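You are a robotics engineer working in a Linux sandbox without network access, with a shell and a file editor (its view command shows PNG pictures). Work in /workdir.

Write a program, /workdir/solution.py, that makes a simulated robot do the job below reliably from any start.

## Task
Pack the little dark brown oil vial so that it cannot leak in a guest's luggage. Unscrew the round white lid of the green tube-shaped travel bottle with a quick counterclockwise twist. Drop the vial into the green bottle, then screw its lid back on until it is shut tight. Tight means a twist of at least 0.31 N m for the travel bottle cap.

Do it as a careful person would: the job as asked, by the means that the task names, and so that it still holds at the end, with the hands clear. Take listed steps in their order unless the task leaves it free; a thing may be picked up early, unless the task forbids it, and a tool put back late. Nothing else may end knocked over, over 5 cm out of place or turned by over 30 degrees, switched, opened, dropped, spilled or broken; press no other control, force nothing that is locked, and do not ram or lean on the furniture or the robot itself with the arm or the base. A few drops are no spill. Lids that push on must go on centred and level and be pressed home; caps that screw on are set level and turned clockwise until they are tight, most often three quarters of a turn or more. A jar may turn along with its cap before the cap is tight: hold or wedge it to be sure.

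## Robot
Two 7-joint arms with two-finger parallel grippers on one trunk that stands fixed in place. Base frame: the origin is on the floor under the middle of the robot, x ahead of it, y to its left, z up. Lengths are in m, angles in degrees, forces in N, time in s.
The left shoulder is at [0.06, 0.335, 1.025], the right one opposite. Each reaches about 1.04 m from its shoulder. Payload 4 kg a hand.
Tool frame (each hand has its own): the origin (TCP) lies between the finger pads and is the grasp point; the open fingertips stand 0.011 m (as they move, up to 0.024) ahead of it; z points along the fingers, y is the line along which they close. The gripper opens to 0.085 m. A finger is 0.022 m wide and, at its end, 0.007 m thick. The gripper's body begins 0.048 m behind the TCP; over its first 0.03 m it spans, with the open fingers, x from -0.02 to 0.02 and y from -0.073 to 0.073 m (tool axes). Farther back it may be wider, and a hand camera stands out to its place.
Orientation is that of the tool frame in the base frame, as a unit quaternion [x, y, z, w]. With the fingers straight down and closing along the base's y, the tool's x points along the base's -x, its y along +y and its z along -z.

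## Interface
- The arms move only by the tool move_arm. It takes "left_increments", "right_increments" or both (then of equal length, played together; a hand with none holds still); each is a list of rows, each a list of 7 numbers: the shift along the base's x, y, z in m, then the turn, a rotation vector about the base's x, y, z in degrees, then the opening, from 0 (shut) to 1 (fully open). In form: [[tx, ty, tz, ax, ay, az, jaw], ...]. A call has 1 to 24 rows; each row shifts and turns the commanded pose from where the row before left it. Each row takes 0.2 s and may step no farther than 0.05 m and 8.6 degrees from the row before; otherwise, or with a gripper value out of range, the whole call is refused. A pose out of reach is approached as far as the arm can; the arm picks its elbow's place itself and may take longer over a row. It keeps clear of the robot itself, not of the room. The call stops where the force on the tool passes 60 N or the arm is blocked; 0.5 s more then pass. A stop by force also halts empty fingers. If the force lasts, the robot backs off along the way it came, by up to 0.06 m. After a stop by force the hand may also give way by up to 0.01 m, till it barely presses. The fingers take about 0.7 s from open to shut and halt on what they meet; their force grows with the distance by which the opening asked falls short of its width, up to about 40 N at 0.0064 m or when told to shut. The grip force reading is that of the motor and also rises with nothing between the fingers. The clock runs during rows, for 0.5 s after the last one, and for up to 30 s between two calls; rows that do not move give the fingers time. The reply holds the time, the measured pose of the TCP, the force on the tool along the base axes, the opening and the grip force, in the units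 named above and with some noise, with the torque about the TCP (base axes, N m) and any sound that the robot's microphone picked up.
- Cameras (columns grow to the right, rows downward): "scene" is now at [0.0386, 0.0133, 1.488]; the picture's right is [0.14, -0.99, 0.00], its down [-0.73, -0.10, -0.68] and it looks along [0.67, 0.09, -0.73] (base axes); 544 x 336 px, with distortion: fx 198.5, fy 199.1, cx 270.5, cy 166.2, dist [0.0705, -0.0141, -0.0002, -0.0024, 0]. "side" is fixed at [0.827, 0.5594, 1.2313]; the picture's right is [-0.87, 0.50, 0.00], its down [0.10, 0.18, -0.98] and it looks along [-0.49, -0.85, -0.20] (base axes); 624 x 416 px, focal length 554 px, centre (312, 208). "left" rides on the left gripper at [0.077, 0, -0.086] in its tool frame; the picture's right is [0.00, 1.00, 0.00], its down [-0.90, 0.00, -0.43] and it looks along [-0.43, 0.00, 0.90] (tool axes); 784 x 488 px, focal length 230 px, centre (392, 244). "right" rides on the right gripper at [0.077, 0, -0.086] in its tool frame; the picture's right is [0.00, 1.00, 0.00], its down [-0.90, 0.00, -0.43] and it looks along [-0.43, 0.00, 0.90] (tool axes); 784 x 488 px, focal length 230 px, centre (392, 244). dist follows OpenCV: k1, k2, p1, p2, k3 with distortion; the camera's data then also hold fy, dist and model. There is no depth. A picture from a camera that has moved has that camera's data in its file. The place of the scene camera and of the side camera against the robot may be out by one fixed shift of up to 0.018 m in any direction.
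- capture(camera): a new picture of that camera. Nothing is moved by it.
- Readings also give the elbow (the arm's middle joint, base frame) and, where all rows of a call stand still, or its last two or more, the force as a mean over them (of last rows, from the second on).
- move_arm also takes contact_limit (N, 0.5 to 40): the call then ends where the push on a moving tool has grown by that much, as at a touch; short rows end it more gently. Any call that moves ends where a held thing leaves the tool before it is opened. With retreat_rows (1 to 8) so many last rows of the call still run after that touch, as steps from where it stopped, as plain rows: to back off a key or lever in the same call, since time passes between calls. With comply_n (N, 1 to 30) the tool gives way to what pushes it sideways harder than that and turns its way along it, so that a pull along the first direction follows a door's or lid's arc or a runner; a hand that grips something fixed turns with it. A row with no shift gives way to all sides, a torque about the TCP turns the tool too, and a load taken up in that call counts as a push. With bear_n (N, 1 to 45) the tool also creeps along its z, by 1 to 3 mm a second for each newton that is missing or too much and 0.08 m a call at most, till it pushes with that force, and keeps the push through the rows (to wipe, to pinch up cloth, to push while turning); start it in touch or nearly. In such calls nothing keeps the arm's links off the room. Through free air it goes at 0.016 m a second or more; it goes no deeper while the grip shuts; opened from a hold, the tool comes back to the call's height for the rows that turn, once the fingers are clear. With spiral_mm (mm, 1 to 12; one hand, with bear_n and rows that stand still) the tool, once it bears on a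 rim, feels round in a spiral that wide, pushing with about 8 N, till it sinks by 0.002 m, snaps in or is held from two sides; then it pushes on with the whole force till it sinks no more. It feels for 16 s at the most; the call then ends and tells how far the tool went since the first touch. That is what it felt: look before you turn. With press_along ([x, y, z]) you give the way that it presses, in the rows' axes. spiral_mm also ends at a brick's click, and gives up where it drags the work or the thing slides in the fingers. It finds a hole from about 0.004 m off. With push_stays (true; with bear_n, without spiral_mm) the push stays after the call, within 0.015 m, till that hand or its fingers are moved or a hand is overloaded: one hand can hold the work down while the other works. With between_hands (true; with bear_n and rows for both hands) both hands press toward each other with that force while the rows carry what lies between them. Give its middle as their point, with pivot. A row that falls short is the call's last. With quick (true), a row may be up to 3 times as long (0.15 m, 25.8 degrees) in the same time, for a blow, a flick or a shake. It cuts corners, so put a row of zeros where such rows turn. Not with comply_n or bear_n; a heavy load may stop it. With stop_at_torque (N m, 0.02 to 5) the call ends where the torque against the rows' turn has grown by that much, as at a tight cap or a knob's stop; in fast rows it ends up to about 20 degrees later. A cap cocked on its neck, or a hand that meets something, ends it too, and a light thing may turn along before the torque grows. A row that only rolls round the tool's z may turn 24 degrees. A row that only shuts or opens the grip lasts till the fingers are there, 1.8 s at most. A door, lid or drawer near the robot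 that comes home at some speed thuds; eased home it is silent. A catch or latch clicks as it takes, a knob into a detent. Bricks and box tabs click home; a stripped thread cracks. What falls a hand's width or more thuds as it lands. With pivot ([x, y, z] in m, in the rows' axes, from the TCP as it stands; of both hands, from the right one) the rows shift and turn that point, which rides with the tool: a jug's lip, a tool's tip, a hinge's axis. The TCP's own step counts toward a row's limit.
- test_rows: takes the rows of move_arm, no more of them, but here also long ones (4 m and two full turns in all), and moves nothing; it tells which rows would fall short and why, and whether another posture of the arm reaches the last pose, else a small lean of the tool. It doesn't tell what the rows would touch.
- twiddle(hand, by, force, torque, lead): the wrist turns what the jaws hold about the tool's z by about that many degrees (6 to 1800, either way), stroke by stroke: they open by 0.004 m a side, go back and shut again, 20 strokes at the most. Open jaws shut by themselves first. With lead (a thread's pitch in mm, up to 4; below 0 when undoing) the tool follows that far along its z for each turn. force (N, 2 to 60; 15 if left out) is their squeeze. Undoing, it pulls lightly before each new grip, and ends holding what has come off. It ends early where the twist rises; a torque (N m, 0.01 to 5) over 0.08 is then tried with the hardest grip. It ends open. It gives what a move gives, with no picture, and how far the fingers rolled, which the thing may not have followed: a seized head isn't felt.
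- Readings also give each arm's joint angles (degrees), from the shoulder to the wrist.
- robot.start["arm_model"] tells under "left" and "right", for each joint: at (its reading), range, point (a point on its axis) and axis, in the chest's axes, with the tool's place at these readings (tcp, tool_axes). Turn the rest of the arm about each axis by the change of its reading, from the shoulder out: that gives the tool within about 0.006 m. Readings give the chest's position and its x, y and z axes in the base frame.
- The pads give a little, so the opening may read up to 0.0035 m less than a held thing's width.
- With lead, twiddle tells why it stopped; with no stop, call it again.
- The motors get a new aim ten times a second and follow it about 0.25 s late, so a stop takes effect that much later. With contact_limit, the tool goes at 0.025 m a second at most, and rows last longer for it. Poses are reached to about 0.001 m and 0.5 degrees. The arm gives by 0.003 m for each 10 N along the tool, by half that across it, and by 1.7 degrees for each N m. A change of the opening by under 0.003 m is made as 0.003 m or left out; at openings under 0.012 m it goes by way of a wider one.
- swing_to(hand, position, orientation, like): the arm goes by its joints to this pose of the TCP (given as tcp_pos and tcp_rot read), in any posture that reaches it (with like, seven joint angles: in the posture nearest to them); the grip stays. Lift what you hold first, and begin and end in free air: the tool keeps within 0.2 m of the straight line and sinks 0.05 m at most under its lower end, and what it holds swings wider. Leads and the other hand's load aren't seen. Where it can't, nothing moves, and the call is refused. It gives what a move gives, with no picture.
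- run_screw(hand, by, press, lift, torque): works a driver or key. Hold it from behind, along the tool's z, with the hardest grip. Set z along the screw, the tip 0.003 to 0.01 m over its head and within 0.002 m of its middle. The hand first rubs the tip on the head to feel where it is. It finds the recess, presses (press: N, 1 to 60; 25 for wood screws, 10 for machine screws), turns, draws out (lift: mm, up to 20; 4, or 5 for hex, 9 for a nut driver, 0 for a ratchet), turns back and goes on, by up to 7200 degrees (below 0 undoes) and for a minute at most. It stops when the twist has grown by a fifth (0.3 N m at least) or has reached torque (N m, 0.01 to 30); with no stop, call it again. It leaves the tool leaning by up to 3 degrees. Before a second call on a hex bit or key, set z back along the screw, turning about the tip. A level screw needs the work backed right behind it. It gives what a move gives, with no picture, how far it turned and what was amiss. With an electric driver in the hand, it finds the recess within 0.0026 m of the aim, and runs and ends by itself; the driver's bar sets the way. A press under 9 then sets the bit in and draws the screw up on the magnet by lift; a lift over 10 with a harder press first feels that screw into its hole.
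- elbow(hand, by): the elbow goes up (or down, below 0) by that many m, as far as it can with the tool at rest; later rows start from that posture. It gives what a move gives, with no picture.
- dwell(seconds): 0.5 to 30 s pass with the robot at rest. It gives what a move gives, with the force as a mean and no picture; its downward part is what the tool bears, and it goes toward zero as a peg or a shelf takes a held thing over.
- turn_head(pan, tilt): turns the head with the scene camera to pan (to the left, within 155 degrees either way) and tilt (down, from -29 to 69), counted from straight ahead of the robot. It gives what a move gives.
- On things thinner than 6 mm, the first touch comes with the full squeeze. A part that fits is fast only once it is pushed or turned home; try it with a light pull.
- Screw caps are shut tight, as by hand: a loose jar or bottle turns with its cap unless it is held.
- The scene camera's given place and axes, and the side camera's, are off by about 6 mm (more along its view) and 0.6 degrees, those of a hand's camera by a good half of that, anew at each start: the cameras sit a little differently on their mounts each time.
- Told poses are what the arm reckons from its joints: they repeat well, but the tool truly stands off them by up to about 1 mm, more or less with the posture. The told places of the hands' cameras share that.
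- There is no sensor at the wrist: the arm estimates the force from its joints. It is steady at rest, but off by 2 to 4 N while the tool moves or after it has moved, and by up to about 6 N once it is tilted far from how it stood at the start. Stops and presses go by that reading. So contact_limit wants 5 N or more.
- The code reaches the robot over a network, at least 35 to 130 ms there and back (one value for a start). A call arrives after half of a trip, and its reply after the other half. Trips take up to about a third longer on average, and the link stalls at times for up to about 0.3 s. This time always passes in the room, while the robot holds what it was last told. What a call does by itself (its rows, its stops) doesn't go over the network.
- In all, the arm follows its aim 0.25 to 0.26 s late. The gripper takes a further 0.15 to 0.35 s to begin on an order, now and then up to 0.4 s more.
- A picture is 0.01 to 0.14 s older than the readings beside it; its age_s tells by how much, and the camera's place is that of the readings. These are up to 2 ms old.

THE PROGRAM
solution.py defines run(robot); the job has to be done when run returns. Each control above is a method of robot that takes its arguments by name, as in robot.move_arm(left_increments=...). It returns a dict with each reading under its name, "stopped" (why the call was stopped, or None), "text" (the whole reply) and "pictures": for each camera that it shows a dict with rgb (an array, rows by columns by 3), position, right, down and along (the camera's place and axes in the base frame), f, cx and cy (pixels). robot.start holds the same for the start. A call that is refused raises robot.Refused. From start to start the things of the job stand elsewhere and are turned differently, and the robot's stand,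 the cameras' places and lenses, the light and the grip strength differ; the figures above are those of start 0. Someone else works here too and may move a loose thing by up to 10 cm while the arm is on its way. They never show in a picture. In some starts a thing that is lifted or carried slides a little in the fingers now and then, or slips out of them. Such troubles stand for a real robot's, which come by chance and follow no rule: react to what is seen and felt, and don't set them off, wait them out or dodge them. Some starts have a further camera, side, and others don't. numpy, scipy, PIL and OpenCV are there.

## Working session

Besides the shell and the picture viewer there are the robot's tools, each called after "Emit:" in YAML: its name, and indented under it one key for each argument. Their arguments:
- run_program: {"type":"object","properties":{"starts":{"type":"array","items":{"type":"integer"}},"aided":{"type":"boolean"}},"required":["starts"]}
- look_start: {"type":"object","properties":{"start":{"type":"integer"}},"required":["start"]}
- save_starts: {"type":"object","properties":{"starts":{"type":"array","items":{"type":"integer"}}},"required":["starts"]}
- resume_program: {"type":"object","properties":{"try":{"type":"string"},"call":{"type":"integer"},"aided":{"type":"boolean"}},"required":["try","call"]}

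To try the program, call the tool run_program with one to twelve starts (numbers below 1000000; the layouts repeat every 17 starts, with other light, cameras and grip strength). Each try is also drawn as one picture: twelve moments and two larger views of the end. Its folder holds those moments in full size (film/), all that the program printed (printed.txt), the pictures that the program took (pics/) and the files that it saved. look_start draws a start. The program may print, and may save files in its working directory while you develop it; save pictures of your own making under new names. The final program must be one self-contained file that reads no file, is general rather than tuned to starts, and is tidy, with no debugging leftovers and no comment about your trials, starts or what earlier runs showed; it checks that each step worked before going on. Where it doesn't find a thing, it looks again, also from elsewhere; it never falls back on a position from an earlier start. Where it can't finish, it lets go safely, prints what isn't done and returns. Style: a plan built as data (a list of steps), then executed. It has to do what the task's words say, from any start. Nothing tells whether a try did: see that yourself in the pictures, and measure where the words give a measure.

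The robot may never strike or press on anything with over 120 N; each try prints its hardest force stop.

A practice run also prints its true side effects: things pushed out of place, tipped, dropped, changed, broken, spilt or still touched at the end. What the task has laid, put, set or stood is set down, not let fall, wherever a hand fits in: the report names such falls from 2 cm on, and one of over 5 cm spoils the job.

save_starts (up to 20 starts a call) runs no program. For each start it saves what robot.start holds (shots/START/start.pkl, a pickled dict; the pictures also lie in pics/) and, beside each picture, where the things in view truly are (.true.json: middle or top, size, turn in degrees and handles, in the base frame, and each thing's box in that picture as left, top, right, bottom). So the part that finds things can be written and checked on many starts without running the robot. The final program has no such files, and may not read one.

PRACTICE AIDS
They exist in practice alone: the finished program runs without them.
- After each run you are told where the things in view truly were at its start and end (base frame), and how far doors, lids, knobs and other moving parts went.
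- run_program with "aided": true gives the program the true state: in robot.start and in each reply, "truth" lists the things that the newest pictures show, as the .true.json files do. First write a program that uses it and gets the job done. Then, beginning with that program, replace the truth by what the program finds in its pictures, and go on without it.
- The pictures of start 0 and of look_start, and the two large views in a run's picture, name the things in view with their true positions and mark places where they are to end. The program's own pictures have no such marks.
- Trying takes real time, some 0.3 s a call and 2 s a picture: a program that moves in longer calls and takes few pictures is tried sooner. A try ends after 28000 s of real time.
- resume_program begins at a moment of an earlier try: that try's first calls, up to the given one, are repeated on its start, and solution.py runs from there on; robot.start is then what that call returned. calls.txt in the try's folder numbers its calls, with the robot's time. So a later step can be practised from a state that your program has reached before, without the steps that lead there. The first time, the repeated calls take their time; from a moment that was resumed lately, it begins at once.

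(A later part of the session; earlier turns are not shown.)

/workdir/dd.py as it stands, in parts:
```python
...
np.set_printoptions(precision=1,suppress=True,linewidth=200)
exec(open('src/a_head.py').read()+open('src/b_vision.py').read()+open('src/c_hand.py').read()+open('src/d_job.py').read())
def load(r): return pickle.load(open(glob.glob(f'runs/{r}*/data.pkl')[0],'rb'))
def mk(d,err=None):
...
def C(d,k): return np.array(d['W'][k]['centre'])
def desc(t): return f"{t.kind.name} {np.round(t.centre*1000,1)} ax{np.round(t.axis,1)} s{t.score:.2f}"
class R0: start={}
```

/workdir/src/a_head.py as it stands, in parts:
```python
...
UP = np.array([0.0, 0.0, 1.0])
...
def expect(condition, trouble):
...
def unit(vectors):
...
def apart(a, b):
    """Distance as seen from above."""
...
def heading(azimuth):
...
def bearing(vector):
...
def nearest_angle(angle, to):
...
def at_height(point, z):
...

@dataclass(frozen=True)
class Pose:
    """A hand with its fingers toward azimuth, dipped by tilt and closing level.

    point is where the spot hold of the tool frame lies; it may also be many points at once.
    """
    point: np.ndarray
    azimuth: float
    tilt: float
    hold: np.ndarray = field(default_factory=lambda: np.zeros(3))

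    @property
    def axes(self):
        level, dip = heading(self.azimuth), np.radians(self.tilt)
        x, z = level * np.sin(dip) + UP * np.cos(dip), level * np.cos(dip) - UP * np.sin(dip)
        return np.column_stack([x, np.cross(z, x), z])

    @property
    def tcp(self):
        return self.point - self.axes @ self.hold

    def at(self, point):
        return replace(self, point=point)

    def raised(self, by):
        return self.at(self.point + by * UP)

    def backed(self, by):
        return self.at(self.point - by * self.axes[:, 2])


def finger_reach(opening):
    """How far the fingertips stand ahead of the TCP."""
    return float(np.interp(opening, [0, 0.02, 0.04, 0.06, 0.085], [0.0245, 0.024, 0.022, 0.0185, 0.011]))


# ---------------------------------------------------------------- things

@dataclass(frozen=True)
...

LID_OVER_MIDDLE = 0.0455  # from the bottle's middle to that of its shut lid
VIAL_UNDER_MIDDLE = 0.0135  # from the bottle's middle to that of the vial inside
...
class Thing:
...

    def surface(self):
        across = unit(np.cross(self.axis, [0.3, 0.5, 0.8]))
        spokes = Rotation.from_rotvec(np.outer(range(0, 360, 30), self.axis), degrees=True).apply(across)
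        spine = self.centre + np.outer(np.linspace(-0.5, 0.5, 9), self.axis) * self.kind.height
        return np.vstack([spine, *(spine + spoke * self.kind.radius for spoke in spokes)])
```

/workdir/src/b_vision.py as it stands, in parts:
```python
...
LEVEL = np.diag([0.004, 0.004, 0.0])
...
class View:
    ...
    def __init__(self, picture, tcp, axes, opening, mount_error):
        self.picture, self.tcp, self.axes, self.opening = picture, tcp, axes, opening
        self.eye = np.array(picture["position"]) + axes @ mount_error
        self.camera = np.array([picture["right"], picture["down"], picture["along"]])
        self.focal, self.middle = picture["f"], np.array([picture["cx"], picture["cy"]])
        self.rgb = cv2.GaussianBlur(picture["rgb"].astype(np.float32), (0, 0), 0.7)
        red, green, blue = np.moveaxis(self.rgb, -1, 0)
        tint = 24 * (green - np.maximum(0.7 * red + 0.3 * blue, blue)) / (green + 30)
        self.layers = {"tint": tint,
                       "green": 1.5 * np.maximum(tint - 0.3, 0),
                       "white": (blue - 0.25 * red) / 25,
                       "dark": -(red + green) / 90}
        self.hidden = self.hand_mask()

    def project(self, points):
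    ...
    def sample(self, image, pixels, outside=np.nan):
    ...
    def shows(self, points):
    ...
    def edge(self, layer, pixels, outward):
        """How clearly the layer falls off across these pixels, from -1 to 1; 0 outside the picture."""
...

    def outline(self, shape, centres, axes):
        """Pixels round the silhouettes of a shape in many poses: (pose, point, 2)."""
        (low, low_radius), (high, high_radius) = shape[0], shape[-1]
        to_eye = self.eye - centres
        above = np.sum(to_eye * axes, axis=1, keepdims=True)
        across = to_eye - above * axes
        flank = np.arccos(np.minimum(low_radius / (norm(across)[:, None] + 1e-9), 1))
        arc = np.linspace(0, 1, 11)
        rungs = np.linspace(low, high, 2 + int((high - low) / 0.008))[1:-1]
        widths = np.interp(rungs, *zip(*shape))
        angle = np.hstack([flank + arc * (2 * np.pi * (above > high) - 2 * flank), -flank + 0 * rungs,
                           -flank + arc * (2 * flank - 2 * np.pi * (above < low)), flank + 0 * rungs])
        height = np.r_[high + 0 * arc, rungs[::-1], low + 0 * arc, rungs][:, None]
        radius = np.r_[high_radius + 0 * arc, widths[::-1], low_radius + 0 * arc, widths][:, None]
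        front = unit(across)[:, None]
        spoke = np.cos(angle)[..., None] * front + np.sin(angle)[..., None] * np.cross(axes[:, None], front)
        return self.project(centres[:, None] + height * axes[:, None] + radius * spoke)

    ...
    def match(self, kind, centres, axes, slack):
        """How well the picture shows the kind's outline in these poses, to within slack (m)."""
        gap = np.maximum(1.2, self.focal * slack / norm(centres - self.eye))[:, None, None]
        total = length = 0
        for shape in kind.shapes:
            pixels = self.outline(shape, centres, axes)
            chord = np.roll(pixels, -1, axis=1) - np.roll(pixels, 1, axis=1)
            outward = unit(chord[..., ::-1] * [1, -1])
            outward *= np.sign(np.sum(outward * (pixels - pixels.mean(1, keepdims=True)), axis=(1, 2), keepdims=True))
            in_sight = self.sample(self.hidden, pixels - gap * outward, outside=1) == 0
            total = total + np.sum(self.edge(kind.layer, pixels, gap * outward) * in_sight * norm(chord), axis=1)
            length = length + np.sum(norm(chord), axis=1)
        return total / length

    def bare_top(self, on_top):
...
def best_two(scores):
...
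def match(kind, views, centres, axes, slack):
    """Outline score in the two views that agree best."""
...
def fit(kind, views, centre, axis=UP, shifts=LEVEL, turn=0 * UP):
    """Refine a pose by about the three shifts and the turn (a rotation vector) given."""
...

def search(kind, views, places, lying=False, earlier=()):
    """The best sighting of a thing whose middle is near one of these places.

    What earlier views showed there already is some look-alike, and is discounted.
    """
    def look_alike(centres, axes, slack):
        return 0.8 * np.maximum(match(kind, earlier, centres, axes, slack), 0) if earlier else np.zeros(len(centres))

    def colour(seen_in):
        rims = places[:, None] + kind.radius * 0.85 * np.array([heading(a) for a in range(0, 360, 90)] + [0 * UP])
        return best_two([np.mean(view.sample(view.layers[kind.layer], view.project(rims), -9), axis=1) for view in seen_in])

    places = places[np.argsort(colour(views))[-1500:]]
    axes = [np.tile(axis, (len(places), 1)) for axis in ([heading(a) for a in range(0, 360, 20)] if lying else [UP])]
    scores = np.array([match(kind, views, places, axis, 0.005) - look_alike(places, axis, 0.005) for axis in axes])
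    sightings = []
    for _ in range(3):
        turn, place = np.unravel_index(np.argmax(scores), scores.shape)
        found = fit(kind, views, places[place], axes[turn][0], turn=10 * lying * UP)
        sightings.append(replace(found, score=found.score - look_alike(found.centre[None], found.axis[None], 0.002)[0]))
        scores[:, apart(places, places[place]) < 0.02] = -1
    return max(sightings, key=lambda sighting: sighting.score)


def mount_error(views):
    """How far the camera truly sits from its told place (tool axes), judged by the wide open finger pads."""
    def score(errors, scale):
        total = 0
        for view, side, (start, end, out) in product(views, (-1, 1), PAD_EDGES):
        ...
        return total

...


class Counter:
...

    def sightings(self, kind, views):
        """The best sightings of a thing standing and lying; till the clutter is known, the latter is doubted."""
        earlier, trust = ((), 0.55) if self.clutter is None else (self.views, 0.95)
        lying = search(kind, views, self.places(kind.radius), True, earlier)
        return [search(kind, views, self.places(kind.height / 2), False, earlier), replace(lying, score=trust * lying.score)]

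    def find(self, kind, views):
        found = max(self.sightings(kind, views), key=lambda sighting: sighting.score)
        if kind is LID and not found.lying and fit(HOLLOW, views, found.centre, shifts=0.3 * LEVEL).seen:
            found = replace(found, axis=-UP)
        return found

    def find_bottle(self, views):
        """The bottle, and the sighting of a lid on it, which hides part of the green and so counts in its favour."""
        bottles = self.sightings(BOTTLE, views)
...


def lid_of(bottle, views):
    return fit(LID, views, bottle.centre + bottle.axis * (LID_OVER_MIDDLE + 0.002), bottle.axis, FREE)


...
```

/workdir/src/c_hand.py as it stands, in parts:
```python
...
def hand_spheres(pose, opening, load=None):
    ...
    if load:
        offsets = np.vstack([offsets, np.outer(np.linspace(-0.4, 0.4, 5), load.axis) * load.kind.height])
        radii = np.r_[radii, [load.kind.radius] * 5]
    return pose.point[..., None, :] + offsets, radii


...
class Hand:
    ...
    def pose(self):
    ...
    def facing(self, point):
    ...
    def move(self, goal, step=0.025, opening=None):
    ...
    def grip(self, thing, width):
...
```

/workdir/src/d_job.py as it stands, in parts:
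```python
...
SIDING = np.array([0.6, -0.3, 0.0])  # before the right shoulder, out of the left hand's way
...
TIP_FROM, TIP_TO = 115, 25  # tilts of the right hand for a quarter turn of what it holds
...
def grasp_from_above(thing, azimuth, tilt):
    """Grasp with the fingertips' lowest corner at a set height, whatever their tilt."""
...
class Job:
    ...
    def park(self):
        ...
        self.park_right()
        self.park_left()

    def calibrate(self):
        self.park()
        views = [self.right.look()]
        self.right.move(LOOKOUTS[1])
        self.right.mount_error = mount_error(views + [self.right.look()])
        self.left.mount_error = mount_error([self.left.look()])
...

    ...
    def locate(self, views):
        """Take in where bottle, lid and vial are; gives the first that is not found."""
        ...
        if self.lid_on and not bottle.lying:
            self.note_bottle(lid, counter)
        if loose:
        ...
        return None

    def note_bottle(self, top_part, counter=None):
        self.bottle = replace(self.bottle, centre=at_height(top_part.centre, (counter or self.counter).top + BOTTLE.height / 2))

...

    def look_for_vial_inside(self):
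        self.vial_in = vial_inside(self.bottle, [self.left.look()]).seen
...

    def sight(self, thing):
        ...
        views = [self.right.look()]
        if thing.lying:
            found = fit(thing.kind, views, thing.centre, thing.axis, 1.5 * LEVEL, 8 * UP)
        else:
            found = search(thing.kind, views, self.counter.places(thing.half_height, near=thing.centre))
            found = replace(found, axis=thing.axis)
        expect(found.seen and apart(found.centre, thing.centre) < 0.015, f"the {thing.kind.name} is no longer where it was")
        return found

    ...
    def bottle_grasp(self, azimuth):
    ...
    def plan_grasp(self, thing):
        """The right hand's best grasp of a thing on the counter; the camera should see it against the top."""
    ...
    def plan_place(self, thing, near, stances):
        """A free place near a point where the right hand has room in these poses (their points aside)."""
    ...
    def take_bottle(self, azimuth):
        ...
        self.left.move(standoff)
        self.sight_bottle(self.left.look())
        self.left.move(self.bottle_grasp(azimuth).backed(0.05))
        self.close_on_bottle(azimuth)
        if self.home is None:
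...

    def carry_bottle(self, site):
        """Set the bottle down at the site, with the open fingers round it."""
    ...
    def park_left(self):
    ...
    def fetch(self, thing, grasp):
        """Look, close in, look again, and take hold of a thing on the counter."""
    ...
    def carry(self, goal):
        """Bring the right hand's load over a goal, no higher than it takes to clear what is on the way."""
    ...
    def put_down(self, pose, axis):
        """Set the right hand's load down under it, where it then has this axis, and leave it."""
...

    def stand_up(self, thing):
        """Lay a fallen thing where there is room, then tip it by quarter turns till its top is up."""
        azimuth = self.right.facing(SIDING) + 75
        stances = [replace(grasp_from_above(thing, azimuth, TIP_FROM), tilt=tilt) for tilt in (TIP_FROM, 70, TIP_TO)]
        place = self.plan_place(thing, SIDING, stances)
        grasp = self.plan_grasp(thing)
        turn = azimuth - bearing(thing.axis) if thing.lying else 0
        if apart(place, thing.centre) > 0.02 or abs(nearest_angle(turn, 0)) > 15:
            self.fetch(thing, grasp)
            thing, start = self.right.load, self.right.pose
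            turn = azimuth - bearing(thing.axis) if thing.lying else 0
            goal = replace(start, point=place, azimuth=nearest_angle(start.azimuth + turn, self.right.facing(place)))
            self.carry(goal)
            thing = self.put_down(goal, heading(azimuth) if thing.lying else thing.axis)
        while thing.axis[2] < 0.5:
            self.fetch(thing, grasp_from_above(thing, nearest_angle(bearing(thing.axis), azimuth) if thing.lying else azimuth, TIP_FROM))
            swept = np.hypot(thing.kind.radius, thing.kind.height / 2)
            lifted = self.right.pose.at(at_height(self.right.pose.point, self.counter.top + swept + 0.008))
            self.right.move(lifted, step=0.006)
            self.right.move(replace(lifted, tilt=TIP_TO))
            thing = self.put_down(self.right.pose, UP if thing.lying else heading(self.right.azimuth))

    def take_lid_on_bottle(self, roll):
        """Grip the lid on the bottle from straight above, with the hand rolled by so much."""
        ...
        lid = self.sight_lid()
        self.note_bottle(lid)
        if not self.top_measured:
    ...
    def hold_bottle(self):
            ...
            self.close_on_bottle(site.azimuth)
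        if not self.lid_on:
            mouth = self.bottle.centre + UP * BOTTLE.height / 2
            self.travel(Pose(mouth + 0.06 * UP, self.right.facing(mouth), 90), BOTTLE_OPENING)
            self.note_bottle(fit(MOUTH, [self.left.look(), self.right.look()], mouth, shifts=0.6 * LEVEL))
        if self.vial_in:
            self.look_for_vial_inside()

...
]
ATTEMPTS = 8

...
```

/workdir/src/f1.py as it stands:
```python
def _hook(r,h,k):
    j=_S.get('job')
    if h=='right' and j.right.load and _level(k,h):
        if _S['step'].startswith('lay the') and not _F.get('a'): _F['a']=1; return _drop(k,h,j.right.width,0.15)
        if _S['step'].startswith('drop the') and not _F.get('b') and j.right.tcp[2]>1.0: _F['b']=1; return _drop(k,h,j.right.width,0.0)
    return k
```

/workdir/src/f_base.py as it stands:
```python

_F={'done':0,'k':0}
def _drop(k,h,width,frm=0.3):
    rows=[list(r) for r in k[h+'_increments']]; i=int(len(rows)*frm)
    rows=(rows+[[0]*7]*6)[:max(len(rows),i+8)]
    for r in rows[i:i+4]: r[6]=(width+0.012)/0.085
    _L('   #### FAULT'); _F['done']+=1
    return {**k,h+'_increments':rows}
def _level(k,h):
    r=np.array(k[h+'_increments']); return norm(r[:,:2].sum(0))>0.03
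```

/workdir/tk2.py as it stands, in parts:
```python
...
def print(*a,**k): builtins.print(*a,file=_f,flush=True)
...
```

```bash
cd /workdir && cp -r src src_bak1 && python - <<'E'
p='src/a_head.py'; s=open(p).read()
old=s[s.index("@dataclass(frozen=True)\nclass Kind"):s.index("LID_OVER_MIDDLE =")]
s=s.replace(old,'''@dataclass(frozen=True)
class Look:
    """How a round thing shows in pictures: in which layer it stands out, and with which outlines.

    A shape is a profile of (height over the middle, radius) pairs, turned about the axis.
    """
    layer: str
    shapes: tuple
    with_ends: bool = True
    weight: float = 1.0


@dataclass(frozen=True)
class Kind:
    name: str
    radius: float
    height: float
    least_score: float
    upright: Look
    lying: Look = None
    upturned: Look = None

    def look(self, axis):
        return (self.upturned if axis[2] < -0.5 else self.lying if axis[2] < 0.5 else None) or self.upright


LID_SIDE = ((-0.007, 0.02), (0.007, 0.02))
LID_TOP = ((0.007, 0.02), (0.007, 0.02))
LID_HOLLOW = ((-0.007, 0.0168), (-0.007, 0.0168))
VIAL_PROFILE = ((-0.032, 0.012), (0.01, 0.012), (0.016, 0.009), (0.03, 0.009))
BOTTLE_CORE = ((-0.044, 0.017), (0.0485, 0.017))

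BOTTLE = Kind("bottle", 0.021, 0.097, 0.23, Look("green", (BOTTLE_CORE,)))
VIAL = Kind("vial", 0.012, 0.062, 0.27, Look("dark", (VIAL_PROFILE,)))
LID = Kind("lid", 0.0203, 0.014, 0.4, Look("white", (LID_SIDE, LID_TOP)),
           lying=Look("white", (LID_SIDE,), with_ends=False), upturned=Look("dark", (LID_HOLLOW,)))

''')
s=s.replace('''    def surface(self):
        across = unit(np.cross(self.axis, [0.3, 0.5, 0.8]))
        spokes = Rotation.from_rotvec(np.outer(range(0, 360, 30), self.axis), degrees=True).apply(across)
        spine = self.centre + np.outer(np.linspace(-0.5, 0.5, 9), self.axis) * self.kind.height
''','''    def surface(self, spacing=0.01):
        across = unit(np.cross(self.axis, [0.3, 0.5, 0.8]))
        turns = np.linspace(0, 2 * np.pi, 3 + int(6 * self.kind.radius / spacing), endpoint=False)
        spokes = Rotation.from_rotvec(np.outer(turns, self.axis)).apply(across)
        spine = self.centre + np.outer(np.linspace(-0.5, 0.5, 2 + int(self.kind.height / spacing)), self.axis) * self.kind.height
''')
open(p,'w').write(s)

p='src/b_vision.py'; s=open(p).read()
s=s.replace('''        self.layers = {"tint": tint,
                       "green"''','''        self.layers = {"green"''')
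s=s.replace("def outline(self, shape, centres, axes):","def outline(self, shape, centres, axes, with_ends=True):")
s=s.replace('''        angle = np.hstack([flank + arc * (2 * np.pi * (above > high) - 2 * flank), -flank + 0 * rungs,
                           -flank + arc * (2 * flank - 2 * np.pi * (above < low)), flank + 0 * rungs])''','''        round_top, round_bottom = (2 * np.pi * with_ends * in_sight for in_sight in (above > high, above < low))
        angle = np.hstack([flank + arc * (round_top - 2 * flank), -flank + 0 * rungs,
                           -flank + arc * (2 * flank - round_bottom), flank + 0 * rungs])''')
s=s.replace('''        total = length = 0
        for shape in kind.shapes:
            pixels = self.outline(shape, centres, axes)''','''        look, total, length = kind.look(axes[0]), 0, 0
        for shape in look.shapes:
            pixels = self.outline(shape, centres, axes, look.with_ends)''')
s=s.replace("self.edge(kind.layer, pixels, gap * outward)","self.edge(look.layer, pixels, gap * outward)").replace("        return total / length\n",'''        return look.weight * total / length

    def stands_out(self, kind, centres, axis):
        """A quick, rough sign of the kind at these places: how much they differ from what is round them."""
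        layer, spokes = self.layers[kind.look(axis).layer], np.array([heading(a) for a in range(0, 360, 60)])
        inner, outer = (self.sample(layer, self.project(centres[:, None] + radius * spokes)).mean(axis=1)
                        for radius in (0.6 * kind.radius, kind.radius + 0.015))
        return np.nan_to_num(inner - outer)
''')
old=s[s.index("def search(kind"):s.index("def mount_error")]
s=s.replace(old,'''def search(kind, views, places, axes=(UP,), earlier=()):
    """The best sighting of a thing whose middle is near one of these places and whose axis is near one of these.

    What earlier views showed there already is some look-alike, and is discounted.
    """
    def look_alike(centres, axis, slack):
        if not earlier:
            return np.zeros(len(centres))
        return 0.8 * np.maximum(match(kind, earlier, centres, np.tile(axis, (len(centres), 1)), slack), 0)

    places = places[np.argsort(best_two([view.stands_out(kind, places, axes[0]) for view in views]))[-1500:]]
    scores = np.array([match(kind, views, places, np.tile(axis, (len(places), 1)), 0.005) - look_alike(places, axis, 0.005)
                       for axis in axes])
    sightings = []
    for _ in range(3):
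        turn, place = np.unravel_index(np.argmax(scores), scores.shape)
        found = fit(kind, views, places[place], axes[turn], turn=10 * UP)
        sightings.append(replace(found, score=found.score - look_alike(found.centre[None], found.axis, 0.002)[0]))
        scores[:, apart(places, places[place]) < 0.02] = -1
    return max(sightings, key=lambda sighting: sighting.score)


''')
old=s[s.index("    def sightings(self"):s.index("    def find_bottle")]
s=s.replace(old,'''    def sightings(self, kind, views):
        """The best sighting of a thing in each of its postures; till the clutter is known, a lying one is doubted."""
        earlier, trust = ((), 0.55) if self.clutter is None else (self.views, 0.95)
        lying = search(kind, views, self.places(kind.radius), [heading(a) for a in range(0, 360, 20)], earlier)
        standing = [search(kind, views, self.places(kind.height / 2), [axis], earlier)
                    for axis in ((UP, -UP) if kind.upturned else (UP,))]
        return [*standing, replace(lying, score=trust * lying.score)]

    def find(self, kind, views):
        return max(self.sightings(kind, views), key=lambda sighting: sighting.score)

''')
open(p,'w').write(s)

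p='src/c_hand.py'; s=open(p).read()
s=s.replace('''        offsets = np.vstack([offsets, np.outer(np.linspace(-0.4, 0.4, 5), load.axis) * load.kind.height])
        radii = np.r_[radii, [load.kind.radius] * 5]
''','''        shell = load.surface(spacing=0.025) - load.centre
        offsets, radii = np.vstack([offsets, shell]), np.r_[radii, np.zeros(len(shell))]
''')
open(p,'w').write(s)

p='src/d_job.py'; s=open(p).read()
old=s[s.index("    def note_bottle("):s.index("    def look_for_vial_inside")]
s=s.replace(old,'''    def note_bottle(self, place, counter=None):
        self.bottle = replace(self.bottle, centre=at_height(place, (counter or self.counter).top + BOTTLE.height / 2))

    def sight_bottle(self):
        """Look closely at the bottle before the left hand, and go by its lid if that is on."""
        views = [self.left.look()]
        body = search(BOTTLE, views, self.counter.places(BOTTLE.height / 2, near=self.bottle.centre))
        mark = lid_of(body, views) if self.lid_on else body
        expect(body.seen and mark.seen and apart(mark.centre, self.bottle.centre) < 0.015,
               "the bottle is no longer where it was")
        self.note_bottle(mark.centre)

''')
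s=s.replace("self.note_bottle(lid, counter)","self.note_bottle(lid.centre, counter)").replace("self.note_bottle(lid)","self.note_bottle(lid.centre)")
s=s.replace('''        if thing.lying:
            found = fit(thing.kind, views, thing.centre, thing.axis, 1.5 * LEVEL, 8 * UP)
        else:
            found = search(thing.kind, views, self.counter.places(thing.half_height, near=thing.centre))
            found = replace(found, axis=thing.axis)
''','''        found = search(thing.kind, views, self.counter.places(thing.half_height, near=thing.centre), [thing.axis])
''').replace('''        views = [self.right.look()]
        found = search(thing.kind, views, self.counter.places(thing.half_height, near=thing.centre), [thing.axis])
''','''        places = self.counter.places(thing.half_height, near=thing.centre)
        found = search(thing.kind, [self.right.look()], places, [thing.axis])
''')
old=s[s.index("        self.sight_bottle(self.left.look())\n        self.left.move(self.bottle_grasp(azimuth).backed(0.05))"):s.index("    def carry_bottle")]
s=s.replace(old,'''        self.sight_bottle()
        self.close_on_bottle(azimuth)
        if self.home is None:
            self.home = self.bottle.centre

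    def close_on_bottle(self, azimuth):
        self.left.move(self.bottle_grasp(azimuth).backed(0.05), step=0.015)
        self.sight_bottle()
        self.left.move(self.bottle_grasp(azimuth), step=0.015)
        self.left.grip(self.bottle, 2 * BOTTLE.radius)

''')
s=s.replace('''        self.sight_bottle(self.left.look())
        self.park_left()
''','''        self.park_left()
''')
old=s[s.index("        if not self.lid_on:\n            mouth ="):s.index("        if self.vial_in:\n            self.look_for")]
s=s.replace(old,"")
open(p,'w').write(s)
E
./build.sh src/z_dev.py; cat > t16.py <<'E'
from dd import *
np.set_printoptions(precision=2)
for r in ['017_start51','017_start54','017_start52','017_start53']:
    D=load(r); j=Job(R0); j.locate([mk(d) for d in D[3:6]]); c=j.counter
    F=[d for d in D[13:] if d['tag'].startswith('find')]
    for n in (3,4,6):
        if n>3 and r.endswith('53'): break
        V=[mk(d) for d in F[:n]]; t0=time.time(); l=C(F[n-1],'lid')
        print(r,n,F[n-1]['W']['lid']['tilt'],F[n-1]['W']['lid']['yaw'],' | '.join(f"{t.score:.2f} @{(t.centre-l)[:2]*1000} {t.axis}" for t in c.sightings(LID,V)),f'{time.time()-t0:.1f}')
E
python t16.py
```

```text
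1205 solution.py
017_start51 3 90 134.0 0.26 @[10.41  5.87] [0. 0. 1.] | 0.32 @[-84.86 -43.31] [ 0.  0. -1.] | 0.53 @[-1.77 -1.83] [0.72 0.69 0.  ] 1.6
017_start51 4 90 134.0 0.26 @[10.41  5.87] [0. 0. 1.] | 0.32 @[-84.86 -43.3 ] [ 0.  0. -1.] | 0.53 @[-2.34 -2.19] [-0.7  -0.72  0.  ] 2.0
017_start51 6 90 134.0 0.28 @[8.64 7.21] [0. 0. 1.] | 0.32 @[-87.96 -58.08] [ 0.  0. -1.] | 0.56 @[0.8  2.29] [0.73 0.69 0.  ] 2.8
017_start54 3 180 16.0 0.13 @[ -68.72 -140.51] [0. 0. 1.] | 0.64 @[-3.06 -0.24] [ 0.  0. -1.] | 0.35 @[-8.93 -7.81] [0.69 0.73 0.  ] 1.7
017_start54 4 180 16.0 0.23 @[180.76  33.95] [0. 0. 1.] | 0.64 @[-3.06 -0.24] [ 0.  0. -1.] | 0.35 @[-8.56 -7.39] [-0.65 -0.76  0.  ] 2.1
017_start54 6 180 16.0 0.31 @[124.74 119.29] [0. 0. 1.] | 0.64 @[-3.06 -0.23] [ 0.  0. -1.] | 0.30 @[ -90.67 -169.54] [ 1.   -0.02  0.  ] 2.8
017_start52 3 1 131.0 0.19 @[ 72.59 -18.67] [0. 0. 1.] | 0.29 @[ 63.65 -65.94] [ 0.  0. -1.] | 0.18 @[106.45 -92.73] [0.75 0.66 0.  ] 1.7
017_start52 4 1 131.0 0.29 @[283.75 -66.57] [0. 0. 1.] | 0.29 @[ 63.65 -65.94] [ 0.  0. -1.] | 0.24 @[ -2.84 451.35] [-0.69  0.73  0.  ] 1.9
017_start52 6 1 131.0 0.30 @[318.26 301.77] [0. 0. 1.] | 0.32 @[ 62.99 -66.57] [ 0.  0. -1.] | 0.24 @[-11.68 448.01] [ 0.91 -0.41  0.  ] 2.6
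017_start53 3 0 -150.0 0.62 @[ 0.47 -0.95] [0. 0. 1.] | 0.24 @[-6.33 43.57] [ 0.  0. -1.] | 0.31 @[-6.   -3.51] [-0.76 -0.65  0.  ] 1.6
```

```bash
cd /workdir && python - <<'E'
p='src/b_vision.py'; s=open(p).read()
s=s.replace('''        return max(self.sightings(kind, views), key=lambda sighting: sighting.score)

''','''        found = max(self.sightings(kind, views), key=lambda sighting: sighting.score)
        if kind is LID and found.lying:
            ends = found.axis, -found.axis
            found = replace(found, axis=min(ends, key=lambda end: darkness(found.centre + end * LID.height / 2, end, views)))
        return found

''')
s=s.replace('''def lid_of(''','''def darkness(point, normal, views):
    """How dark a surface is in the view that faces it best."""
    view = max(views, key=lambda view: view.shows(point[None])[0] * unit(view.eye - point) @ normal)
    return view.sample(view.layers["dark"], view.project(point[None]), outside=0)[0]


def lid_of(''')
open(p,'w').write(s)
p='src/d_job.py'; s=open(p).read()
old=s[s.index("    def stand_up(self, thing):"):s.index("    def take_lid_on_bottle")]
s=s.replace(old,'''    def stand_up(self, thing):
        """Lay a fallen thing where there is room, then tip it by quarter turns till its top is up."""
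        azimuth = self.right.facing(SIDING) + 75
        stances = [replace(grasp_from_above(thing, azimuth, TIP_FROM), tilt=tilt) for tilt in (TIP_FROM, 70, TIP_TO)]
        place = self.plan_place(thing, SIDING, stances)
        askew = nearest_angle(azimuth - bearing(thing.axis), 0) if thing.lying else 0
        if apart(place, thing.centre) > 0.02 or abs(askew) > 15:
            self.fetch(thing, self.plan_grasp(thing))
            goal = replace(self.right.pose, point=place,
                           azimuth=nearest_angle(self.right.azimuth + askew, self.right.facing(place)))
            self.carry(goal)
            thing = self.put_down(goal, heading(azimuth) if thing.lying else thing.axis)
        while thing.axis[2] < 0.5:
            along = nearest_angle(bearing(thing.axis), azimuth) if thing.lying else azimuth
            self.fetch(thing, grasp_from_above(thing, along, TIP_FROM))
            swept = np.hypot(thing.kind.radius, thing.kind.height / 2)
            lifted = self.right.pose.at(at_height(self.right.pose.point, self.counter.top + swept + 0.008))
            self.right.move(lifted, step=0.006)
            self.right.move(replace(lifted, tilt=TIP_TO))
            thing = self.put_down(self.right.pose, UP if thing.lying else heading(self.right.azimuth))

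''')
s=s.replace("ATTEMPTS = 8","ATTEMPTS = 10")
open(p,'w').write(s)
E
./build.sh src/z_dev.py src/f_base.py src/f1.py; python - <<'E'
from dd import *
D=load('017_start51'); j=Job(R0); j.locate([mk(d) for d in D[3:6]]); print(desc(j.counter.find(LID,[mk(d) for d in D[13:16]])))
E
```

```text
1230 solution.py
lid [610.2 -93.8 880.3] ax[-0.7 -0.7 -0. ] s0.53
```

Emit:
run_program:
  starts: [51,53,54]
  aided: true

```text
start 51: the program ran to its end; ended at 466 s after 250 calls; force stops 0; side effects: none; picture: runs/018_start51/film.png
truly, at the start (base frame, m): travel bottle middle [0.667, -0.002, 0.908], turned -36.0 degrees; lavender oil vial middle [0.522, -0.149, 0.891], turned -8.0 degrees; travel bottle cap middle [0.667, -0.002, 0.953], turned -36.0 degrees; travel bottle cap middle [0.734, -0.04, 0.953], turned 90.0 degrees
truly, at the end (base frame, m): travel bottle middle [0.668, -0.003, 0.908], turned -34.0 degrees; lavender oil vial middle [0.668, -0.002, 0.895], turned -47.0 degrees; travel bottle cap middle [0.668, -0.003, 0.953], turned 130.0 degrees; alarm test key middle [0.645, 0.386, 0.896], slid to -0.0 (shut 0.0, open 0.003); travel bottle cap middle [0.734, -0.04, 0.953], turned 90.0 degrees; smoke alarm middle [0.66, 0.4, 0.877], turned -100.0 degrees; travel bottle cap middle [0.734, 0.03, 0.953], turned 90.0 degrees; travel bottle middle [0.734, -0.04, 0.908], turned 90.0 degrees; travel bottle middle [0.734, 0.03, 0.908], turned 90.0 degrees; plain soap round middle [0.83, -0.15, 0.869], turned 90.0 degrees
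truly, parts that move: alarm test key slides from 0 (shut) to 3 (open) mm: -0 at the start, -0 to -0 on the way, -0 at the end; spare cells drawer slides from 0 (shut) to 304 (open) mm: 0 at the start, 0 to 0 on the way, 0 at the end; shampoo refill pump slides from 0 (shut) to 16 (open) mm: -0 at the start, -0 to -0 on the way, -0 at the end; spare soaps drawer slides from 0 (shut) to 304 (open) mm: 0 at the start, 0 to 0 on the way, 0 at the end; door keys drawer slides from 0 (shut) to 304 (open) mm: 0 at the start, 0 to 0 on the way, 0 at the end; cell test key slides from 0 (shut) to 3 (open) mm: -0 at the start, -0 to -0 on the way, -0 at the end
Could not lay the lid aside: the lid slipped out of the right hand.
Could not drop the vial in: the vial slipped out of the right hand.
Could not stand up what has fallen: the vial is no longer where it was.
Done: the vial is in the bottle and the lid is tight.

start 53: the program ran to its end; ended at 682 s after 309 calls; force stops 0; side effects: none; picture: runs/018_start53/film.png
truly, at the start (base frame, m): travel bottle middle [0.669, 0.055, 0.908], turned -155.0 degrees; lavender oil vial middle [0.57, -0.164, 0.891], turned 88.0 degrees; travel bottle cap middle [0.669, 0.055, 0.953], turned -155.0 degrees; alarm test key middle [0.645, 0.387, 0.896], slid to -0.0 (shut 0.0, open 0.003); smoke alarm middle [0.66, 0.4, 0.877], turned -100.0 degrees
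truly, at the end (base frame, m): travel bottle middle [0.667, 0.057, 0.908], turned -156.0 degrees; lavender oil vial middle [0.668, 0.056, 0.895], turned -69.0 degrees; travel bottle cap middle [0.667, 0.057, 0.953], turned -166.0 degrees; alarm test key middle [0.645, 0.387, 0.896], slid to -0.0 (shut 0.0, open 0.003); smoke alarm middle [0.66, 0.4, 0.877], turned -100.0 degrees; travel bottle cap middle [0.823, -0.04, 0.953], turned 90.0 degrees; travel bottle cap middle [0.823, 0.03, 0.953], turned 90.0 degrees; travel bottle middle [0.823, -0.04, 0.908], turned 90.0 degrees; travel bottle middle [0.823, 0.03, 0.908], turned 90.0 degrees; plain soap round middle [0.83, -0.15, 0.869], turned 90.0 degrees
truly, parts that move: alarm test key slides from 0 (shut) to 3 (open) mm: -0 at the start, -0 to -0 on the way, -0 at the end; spare cells drawer slides from 0 (shut) to 304 (open) mm: 0 at the start, 0 to 0 on the way, 0 at the end; tap parts drawer slides from 0 (shut) to 304 (open) mm: 0 at the start, 0 to 0 on the way, 0 at the end; spare soaps drawer slides from 0 (shut) to 304 (open) mm: 0 at the start, 0 to 0 on the way, 0 at the end; door keys drawer slides from 0 (shut) to 304 (open) mm: 0 at the start, 0 to 0 on the way, 0 at the end; cell test key slides from 0 (shut) to 3 (open) mm: -0 at the start, -0 to -0 on the way, -0 at the end
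Could not lay the lid aside: the lid slipped out of the right hand.
Could not stand up what has fallen: the lid is no longer where it was.
Could not stand up what has fallen: the lid is no longer where it was.
Could not stand up what has fallen: the lid is no longer where it was.
Could not stand up what has fallen: the lid is no longer where it was.
Could not stand up what has fallen: the lid is no longer where it was.
Could not drop the vial in: the vial slipped out of the right hand.
Done: the vial is in the bottle and the lid is tight.

start 54: the program ran to its end; ended at 473 s after 241 calls; force stops 0; side effects: none; picture: runs/018_start54/film.png
truly, at the start (base frame, m): travel bottle middle [0.56, -0.024, 0.908], turned 74.0 degrees; lavender oil vial middle [0.514, -0.182, 0.891], turned 9.0 degrees; travel bottle cap middle [0.56, -0.024, 0.953], turned 74.0 degrees; travel bottle cap middle [0.697, -0.02, 0.953], turned 90.0 degrees; travel bottle cap middle [0.697, -0.09, 0.953], turned 90.0 degrees; travel bottle middle [0.697, -0.02, 0.908], turned 90.0 degrees; alarm test key middle [0.645, 0.336, 0.896], slid to -0.0 (shut 0.0, open 0.003)
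truly, at the end (base frame, m): travel bottle middle [0.56, -0.026, 0.908], turned 74.0 degrees; lavender oil vial middle [0.561, -0.026, 0.895], turned 163.0 degrees; travel bottle cap middle [0.56, -0.026, 0.953], turned 144.0 degrees; travel bottle cap middle [0.697, -0.09, 0.953], turned 90.0 degrees; travel bottle cap middle [0.697, -0.02, 0.953], turned 90.0 degrees; alarm test key middle [0.645, 0.336, 0.896], slid to -0.0 (shut 0.0, open 0.003); travel bottle middle [0.697, -0.09, 0.908], turned 90.0 degrees; smoke alarm middle [0.66, 0.35, 0.877], turned -100.0 degrees; travel bottle middle [0.697, -0.02, 0.908], turned 90.0 degrees; plain soap round middle [0.83, -0.2, 0.869], turned 90.0 degrees
truly, parts that move: alarm test key slides from 0 (shut) to 3 (open) mm: -0 at the start, -0 to -0 on the way, -0 at the end; spare cells drawer slides from 0 (shut) to 304 (open) mm: 0 at the start, 0 to 0 on the way, 0 at the end; shampoo refill pump slides from 0 (shut) to 16 (open) mm: -0 at the start, -0 to -0 on the way, -0 at the end; conditioner refill pump slides from 0 (shut) to 16 (open) mm: -0 at the start, -0 to -0 on the way, -0 at the end; spare soaps drawer slides from 0 (shut) to 304 (open) mm: 0 at the start, 0 to 0 on the way, 0 at the end; door keys drawer slides from 0 (shut) to 304 (open) mm: 0 at the start, 0 to 0 on the way, 0 at the end; cell test key slides from 0 (shut) to 3 (open) mm: -0 at the start, -0 to -0 on the way, -0 at the end
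Could not lay the lid aside: the lid slipped out of the right hand.
Could not drop the vial in: the vial slipped out of the right hand.
Could not stand up what has fallen: the right hand did not get through.
Could not drop the vial in: the vial slipped out of the right hand.
Done: the vial is in the bottle and the lid is tight.
```

```bash
cd /workdir && python sm.py 018 | cut -c1-420; for s in 51 53 54; do echo S$s; grep -B9 "TROUBLE" runs/018_start$s/log.txt | grep -v "^ ! " | cut -c1-200 | sed -n '23,32p'; done; grep -B12 "TROUBLE" runs/018_start53/log.txt | cut -c1-200 | sed -n '15,27p';  grep -B8 "TROUBLE" runs/018_start54/log.txt | cut -c1-200 | tail -9
```

```text
start51 |calibr |find b b.43(-1.2,-1.7,0.5) v.55(-1.9,-0.9,0.0) |hold t |unscre l.77(0.1,-1.2,2.7) A861.7 |lay th 
    !! TROUBLE the lid slipped out of the right hand
    |find b b.61(-4.4,-3.2,2.2) l.61(-2.5,-2.6,1.7) v.45(6.1,-5.2,1.7) |stand az-112 t90 l.72(-0.3,-1.6,1.7) l.74(-0.2,-1.5,1.7) l.67(-0.0,1.0,1.7) l.67(0.3,0.9,1.7) l.48(-0.5,1.7,2.0) l.59(-0.7,1.6,2.0) b.61(-3.8,-3.6,2.2) l.60(-1.9,-2.0,1.7) v.53(-2.4,-1.7,1.7) |hold t |drop t az172 t90 v.59(-1.2,-1.2,1.7) v.62(-0.8,-1.0,1.7) 
    !! TROUBLE the vial slipped out of the right hand
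    |find b b.61(-3.5,-4.3,2.2) l.60(-1.9,-1.8,1.7) v.31(-0.4,4.5,1.7) |stand az175 t90 v.29(1.2,4.9,1.7) 
    !! TROUBLE the vial is no longer where it was
    |find b b.62(-4.0,-3.6,2.2) l.60(-1.6,-1.7,1.7) v.39(-3.9,9.9,1.7) |stand az-112 t90 v.38(-4.3,-1.4,1.7) v.29(-1.8,1.0,1.7) v.35(-3.4,3.5,1.7) v.37(-6.5,4.7,1.7) b.61(-4.2,-3.9,2.2) l.60(-2.0,-1.9,1.7) v.57(-3.2,-1.4,1.7) |hold t |drop t az145 t90 v.54(-1.7,-0.6,1.7) v.59(-1.2,-0.7,1.7) |set th az153 t90 l.76(-0.4,-1.2,1.7) l.75(-0.5,-0.7,1.7) sp:it sank and be l.76(-1.1,-0.8,3.3) L3.6 |screw l.76(-2.1,-1.1,3.2) 
start53 |calibr |find b b.44(0.1,-2.3,0.5) v.61(-0.4,-1.0,0.0) |hold t |unscre l.78(0.0,-1.0,0.9) A859.9 |lay th 
    !! TROUBLE the lid slipped out of the right hand
    |find b b.47(0.5,-1.5,0.4) l.64(0.4,-1.6,-0.1) v.61(-0.1,-1.1,-0.1) |stand az75 t65 l.76(-0.9,1.1,-0.1) l.77(-0.4,1.0,-0.1) l.63(-0.1,0.7,-0.1) l.61(-0.0,-0.0,-0.1) 
    !! TROUBLE the lid is no longer where it was
    |find b b.47(0.5,-1.5,0.4) v.61(-0.1,-1.1,-0.1) l.61(-0.0,1.3,0.2) missing=lid li b.47(0.5,-1.5,0.4) v.61(-0.1,-1.1,-0.1) l.61(-0.0,1.3,0.2) missing=lid li b.47(0.5,-1.8,0.4) l.41(1.3,0.2,0.2) v.61(-0.2,-1.2,-0.1) |stand az89 t90 l.49(-0.8,-0.1,0.2) 
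    !! TROUBLE the lid is no longer where it was
    |find b b.47(0.5,-1.8,0.4) l.41(1.3,0.2,0.2) v.61(-0.2,-1.2,-0.1) missing=lid li b.47(0.5,-1.8,0.4) l.41(1.3,0.2,0.2) v.61(-0.2,-1.2,-0.1) missing=lid li b.48(0.1,-0.9,0.4) l.41(1.2,0.6,0.2) v.59(-0.5,-0.8,-0.1) |stand az87 t90 l.53(-0.8,0.4,0.2) 
    !! TROUBLE the lid is no longer where it was
    |find b b.48(0.1,-0.9,0.4) l.41(1.2,0.6,0.2) v.59(-0.5,-0.8,-0.1) missing=lid li b.48(0.1,-0.9,0.4) l.41(1.2,0.6,0.2) v.59(-0.5,-0.8,-0.1) missing=lid li b.47(0.4,-1.3,0.4) l.41(0.2,0.3,0.2) v.60(-0.4,-1.0,-0.1) |stand az88 t90 l.48(0.4,0.3,0.2) 
    !! TROUBLE the lid is no longer where it was
    |find b b.47(0.4,-1.3,0.4) l.41(0.2,0.3,0.2) v.60(-0.4,-1.0,-0.1) missing=lid li b.47(0.4,-1.3,0.4) l.41(0.2,0.3,0.2) v.60(-0.4,-1.0,-0.1) missing=lid li b.47(0.2,-1.3,0.4) l.42(1.2,0.1,0.2) v.60(-1.3,-0.3,-0.1) |stand 
    !! TROUBLE the lid is no longer where it was
    |find b b.47(0.2,-1.3,0.4) l.42(1.2,0.1,0.2) v.60(-1.3,-0.3,-0.1) missing=lid li b.47(0.2,-1.3,0.4) l.42(1.2,0.1,0.2) v.60(-1.3,-0.3,-0.1) missing=lid li b.47(0.2,-1.3,0.4) l.42(1.2,0.1,0.2) v.60(-1.3,-0.3,-0.1) missing=lid li b.50(-0.9,1.7,0.4) l.48(0.6,1.6,0.2) v.60(-0.5,-1.2,-0.1) |stand l.48(-0.5,-0.4,0.2) l.51(0.8,-0.1,0.2) b.45(0.3,-1.2,0.4) l.57(0.5,-2.5,-0.1) v.59(-0.4,-1.1,-0.1) |hold t |drop t az168 t90
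    !! TROUBLE the vial slipped out of the right hand
    |find b b.47(0.1,-0.9,0.4) l.56(-0.0,-2.5,-0.1) v.45(0.4,-2.2,-0.1) |stand az141 t90 v.41(-3.3,-1.5,-0.1) v.44(-2.2,-0.9,-0.1) v.52(1.8,0.5,-0.1) v.55(-0.2,0.7,-0.1) b.47(0.1,-0.5,0.4) l.57(0.3,-2.7,-0.1) v.55(-0.2,-2.5,-0.1) |hold t |drop t az142 t90 v.52(-1.2,0.1,-0.1) v.57(-0.4,0.2,-0.1) |set th az152 t90 l.75(-0.5,-0.9,-0.1) l.70(-0.6,-0.4,-0.1) sp:it sank and be l.70(-0.9,-0.1,0.6) L2.7 |screw l.73(-0.6,-0.1
start54 |calibr |find b b.43(-1.8,-0.6,0.5) v.64(-2.4,-0.2,0.0) |hold t |unscre l.79(-0.1,-2.2,0.8) A859.8 |lay th 
    !! TROUBLE the lid slipped out of the right hand
    |find b b.57(-3.2,0.1,0.3) l.65(-2.3,-0.2,-0.2) v.65(-2.3,-0.3,-0.2) |clear az180 t90 l.78(-1.2,-0.3,-0.2) l.76(-1.0,-0.5,-0.2) |hold t |drop t az169 t90 v.64(-1.2,-0.1,-0.2) v.67(-0.8,-0.0,-0.2) 
    !! TROUBLE the vial slipped out of the right hand
    |find b b.56(-2.6,-0.3,0.3) l.59(-1.7,0.3,-0.2) v.43(-2.4,-0.6,-0.2) |stand az133 t90 v.51(-1.1,3.7,-0.2) v.47(-2.8,1.7,-0.2) REACH113 REACH114 
    !! TROUBLE the right hand did not get through
    |find b REACH116 b.57(-2.4,-1.3,0.3) l.62(-1.3,0.1,-0.2) v.55(-5.7,5.5,-0.2) |stand v.55(0.5,6.6,-0.2) v.50(0.3,8.5,-0.2) b.56(-2.7,0.0,0.3) l.62(-1.2,0.4,-0.2) v.59(-4.5,0.9,-0.2) |hold t |drop t az146 t90 v.62(-2.0,0.1,-0.2) v.62(-1.3,0.0,-0.2) 
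    !! TROUBLE the vial slipped out of the right hand
    |find b b.57(-3.3,-0.2,0.3) l.64(-1.9,0.0,-0.2) v.60(-3.9,0.2,-0.2) |hold t |drop t az151 t90 v.60(-1.4,-0.1,-0.2) v.62(-1.1,-0.0,-0.2) |set th az153 t90 l.77(0.2,-0.6,-0.2) l.75(-0.4,-0.4,-0.2) sp:  206 t414 r n l.76(-2.2,0.2,1.9) L4.1 |screw l.75(-2.3,0.3,1.9) Tz0.71/-0.11 |put th |check b.41(-1.7,-0.5,0.3)
S51
 * locate [pic 29] missing=None lid_on=False vial_in=False bottle [598.5, -53.3, 910.2] ax s0.61 err[-3.5, -4.3, 2.2] tilt0 | lid [609.1, -305.8, 868.7] ax s0.60 err[-1.9, -1.8, 1.7] tilt0 | vial [526
== stand up what has fallen
 * plan_place [pic 29] [650.0, -390.0, 873.7]
 * plan_grasp [pic 29] [526.6, -73.5, 873.7] az175 t90
  132 t247 r n5 j0.49  [525.9, -73.5, 1012.5] F [0.4, -0.1, 1.5] Tz -0.22 w 41.9 j7 114.8 
  133 t248 r n2 j0.49  [526.5, -73.9, 968.3] F [2.0, 1.7, 0.0] Tz -0.18 w 41.9 j7 112.5 
 * sight [pic 30] vial [528.2, -73.1, 873.7] ax[-1.0, 0.1, 0.0] s0.29 err[1.2, 4.9, 1.7] tilt90
  135 t250 r n7 j0.49  [528.0, -73.4, 912.2] F [0.4, 1.1, 2.8] Tz -0.11 w 41.9 j7 111.0 
 !! TROUBLE the vial is no longer where it was
S53
== stand up what has fallen
 * plan_place [pic 23] [600.0, -310.0, 880.2]
 * plan_grasp [pic 23] [611.3, -311.8, 880.2] az89 t90
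  92 t196 r n12 j0.69  [610.4, -311.6, 1009.4] F [0.5, 0.3, 0.7] Tz -0.15 w 58.3 j7 84.7 
  93 t197 r n2 j0.69  [612.0, -312.1, 972.6] F [1.4, -0.4, 2.7] Tz 0.04 w 58.3 j7 83.8 
 * sight [pic 24] lid [609.2, -312.1, 880.2] ax[-0.1, -1.0, 0.0] s0.49 err[-0.8, -0.1, 0.2] tilt90
  95 t199 r n7 j0.69  [608.5, -311.7, 917.7] F [-1.5, 0.0, 1.0] Tz 0.07 w 58.3 j7 78.1 
 !! TROUBLE the lid is no longer where it was
--
 * locate [pic 30] missing=None lid_on=False vial_in=False bottle [603.1, -51.9, 908.4] ax s0.48 err[0.1, -0.9, 0.4] tilt0 | lid [611.2, -311.4, 880.2] ax[-0.0, -1.0, -0.0] s0.41 err[1.2, 0.6, 0.2] ti
S54
  106 t204 r n2 j0.00  [592.7, -134.7, 906.1] F [-1.2, 0.3, -0.3] Tz 0.24 w 23.7 j7 91.1 
  107 t209 r n24 j0.00  [637.9, -339.1, 905.9] F [-0.8, 0.5, 0.8] Tz 0.07 w 23.7 j7 -51.9 
  108 t211 r n6 j0.00  [649.4, -390.6, 906.2] F [-1.3, 1.8, 0.8] Tz 0.1 w 23.7 j7 -88.0 
  109 t214 r n9 j0.00 {'contact_limit': 7} [649.7, -389.7, 886.1] F [0.0, 0.6, 2.3] Tz 0.2 w 23.7 j7 -89.0 stopped in row 9 (right hand): the force on the tool changed by as much as was asked; the com
  110 t215 r n1 j0.49  [649.7, -389.7, 886.1] F [0.1, 0.7, 2.1] Tz 0.2 w 41.9 j7 -89.0 
  111 t216 r n5 j0.49  [650.2, -389.6, 928.2] F [-1.2, 1.1, -1.1] Tz 0.05 w 41.9 j7 -89.3 
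  112 t218 r n4 j0.49  [650.4, -389.7, 1009.0] F [-1.1, 1.2, -0.2] Tz 0.17 w 41.9 j7 -89.8 
  113 t221 r n23 j0.49  [655.4, -377.0, 1009.0] F [0.4, -1.7, 2.2] Tz 0.12 w 41.9 j7 6.0  right hand out of reach, approached as far as the arm can: row 14 (row 14: joint 6 at its end (1 is at the sho
  114 t222 r n10 j0.49  [653.4, -375.9, 1007.3] F [-0.5, -1.7, -0.2] Tz 0.0 w 41.9 j7 13.4  right hand out of reach, approached as far as the arm can: row 2 (row 2: joint 6 at its end (1 is at the sho
 !! TROUBLE the right hand did not get through
 * sight [pic 17] lid [610.0, -310.0, 866.9] ax[0.0, 0.0, -1.0] s0.61 err[-0.0, -0.0, -0.1] tilt180
  69 t134 r n4 j0.69  [611.8, -303.3, 887.0] F [-0.5, -0.6, 2.7] Tz -0.01 w 59.2 j7 42.5 
  70 t136 r n1 j0.00  [611.8, -303.1, 887.2] F [-0.7, -0.8, 2.7] Tz 0.0 w 40.9 j7 42.5 
  71 t137 r n4 j0.00  [611.7, -302.6, 910.6] F [-0.6, -0.1, 2.5] Tz -0.2 w 40.9 j7 43.6 
  72 t140 r n12 j0.00  [606.1, -330.6, 896.4] F [2.3, 1.4, -0.7] Tz 0.27 w 40.9 j7 91.6 
  73 t142 r n5 j0.00 {'contact_limit': 7} [605.9, -330.8, 887.0] F [2.7, 1.2, 0.0] Tz 0.4 w 40.9 j7 92.4 stopped in row 5 (right hand): the force on the tool changed by as much as was asked; the comma
  74 t143 r n1 j0.69  [605.9, -330.8, 887.1] F [2.2, 0.9, -0.2] Tz 0.36 w 58.3 j7 92.4 
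  75 t145 r n5 j0.69  [598.9, -366.0, 906.5] F [1.2, 1.8, -0.4] Tz -0.02 w 58.3 j7 92.8 
  76 t146 r n5 j0.69  [598.6, -365.3, 1009.6] F [2.8, 2.1, 0.5] Tz 0.14 w 58.3 j7 86.4 
  77 t149 r n12 j0.69  [616.6, -282.5, 1009.8] F [-0.8, -1.2, 3.0] Tz 0.02 w 58.3 j7 48.9 
  78 t150 r n2 j0.69  [614.9, -283.5, 970.5] F [0.3, -1.7, 2.9] Tz -0.08 w 58.3 j7 45.6 
 ! sight: the lid is no longer where it was
 !! TROUBLE the lid is no longer where it was
  153 t302 r n14 j0.49  [650.1, -375.9, 1011.8] F [0.1, 0.8, 0.8] Tz 0.23 w 42.4 j7 136.2 
 * sight [pic 35] vial [652.0, -376.9, 890.8] ax s0.62 err[-2.0, 0.1, -0.2] tilt0
  155 t304 r n7 j0.49  [651.0, -378.0, 957.2] F [-0.1, 0.2, 2.1] Tz 0.2 w 42.4 j7 134.3 
 * sight [pic 36] vial [652.7, -377.0, 890.8] ax s0.62 err[-1.3, 0.0, -0.2] tilt0
  157 t306 r n4 j0.49  [653.1, -375.9, 931.4] F [0.5, 0.3, 2.0] Tz 0.16 w 42.4 j7 132.7 
  158 t308 r n1 j0.00  [653.7, -376.4, 932.4] F [-0.4, -0.4, 1.2] Tz -0.02 w 17.6 j7 133.0 
  159 t309 r n2 j0.00  [653.5, -376.3, 951.4] F [-1.7, -0.3, -0.8] Tz 0.02 w 17.6 j7 133.5 
  160 t310 r n17 j0.00  [640.7, -294.8, 951.7] F [0.4, -2.2, 0.4] Tz 0.12 w 0.0 j7 125.1 stopped in row 6 (right hand): the held thing left the tool; the commanded pose is now the meas
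 !! TROUBLE the vial slipped out of the right hand
```

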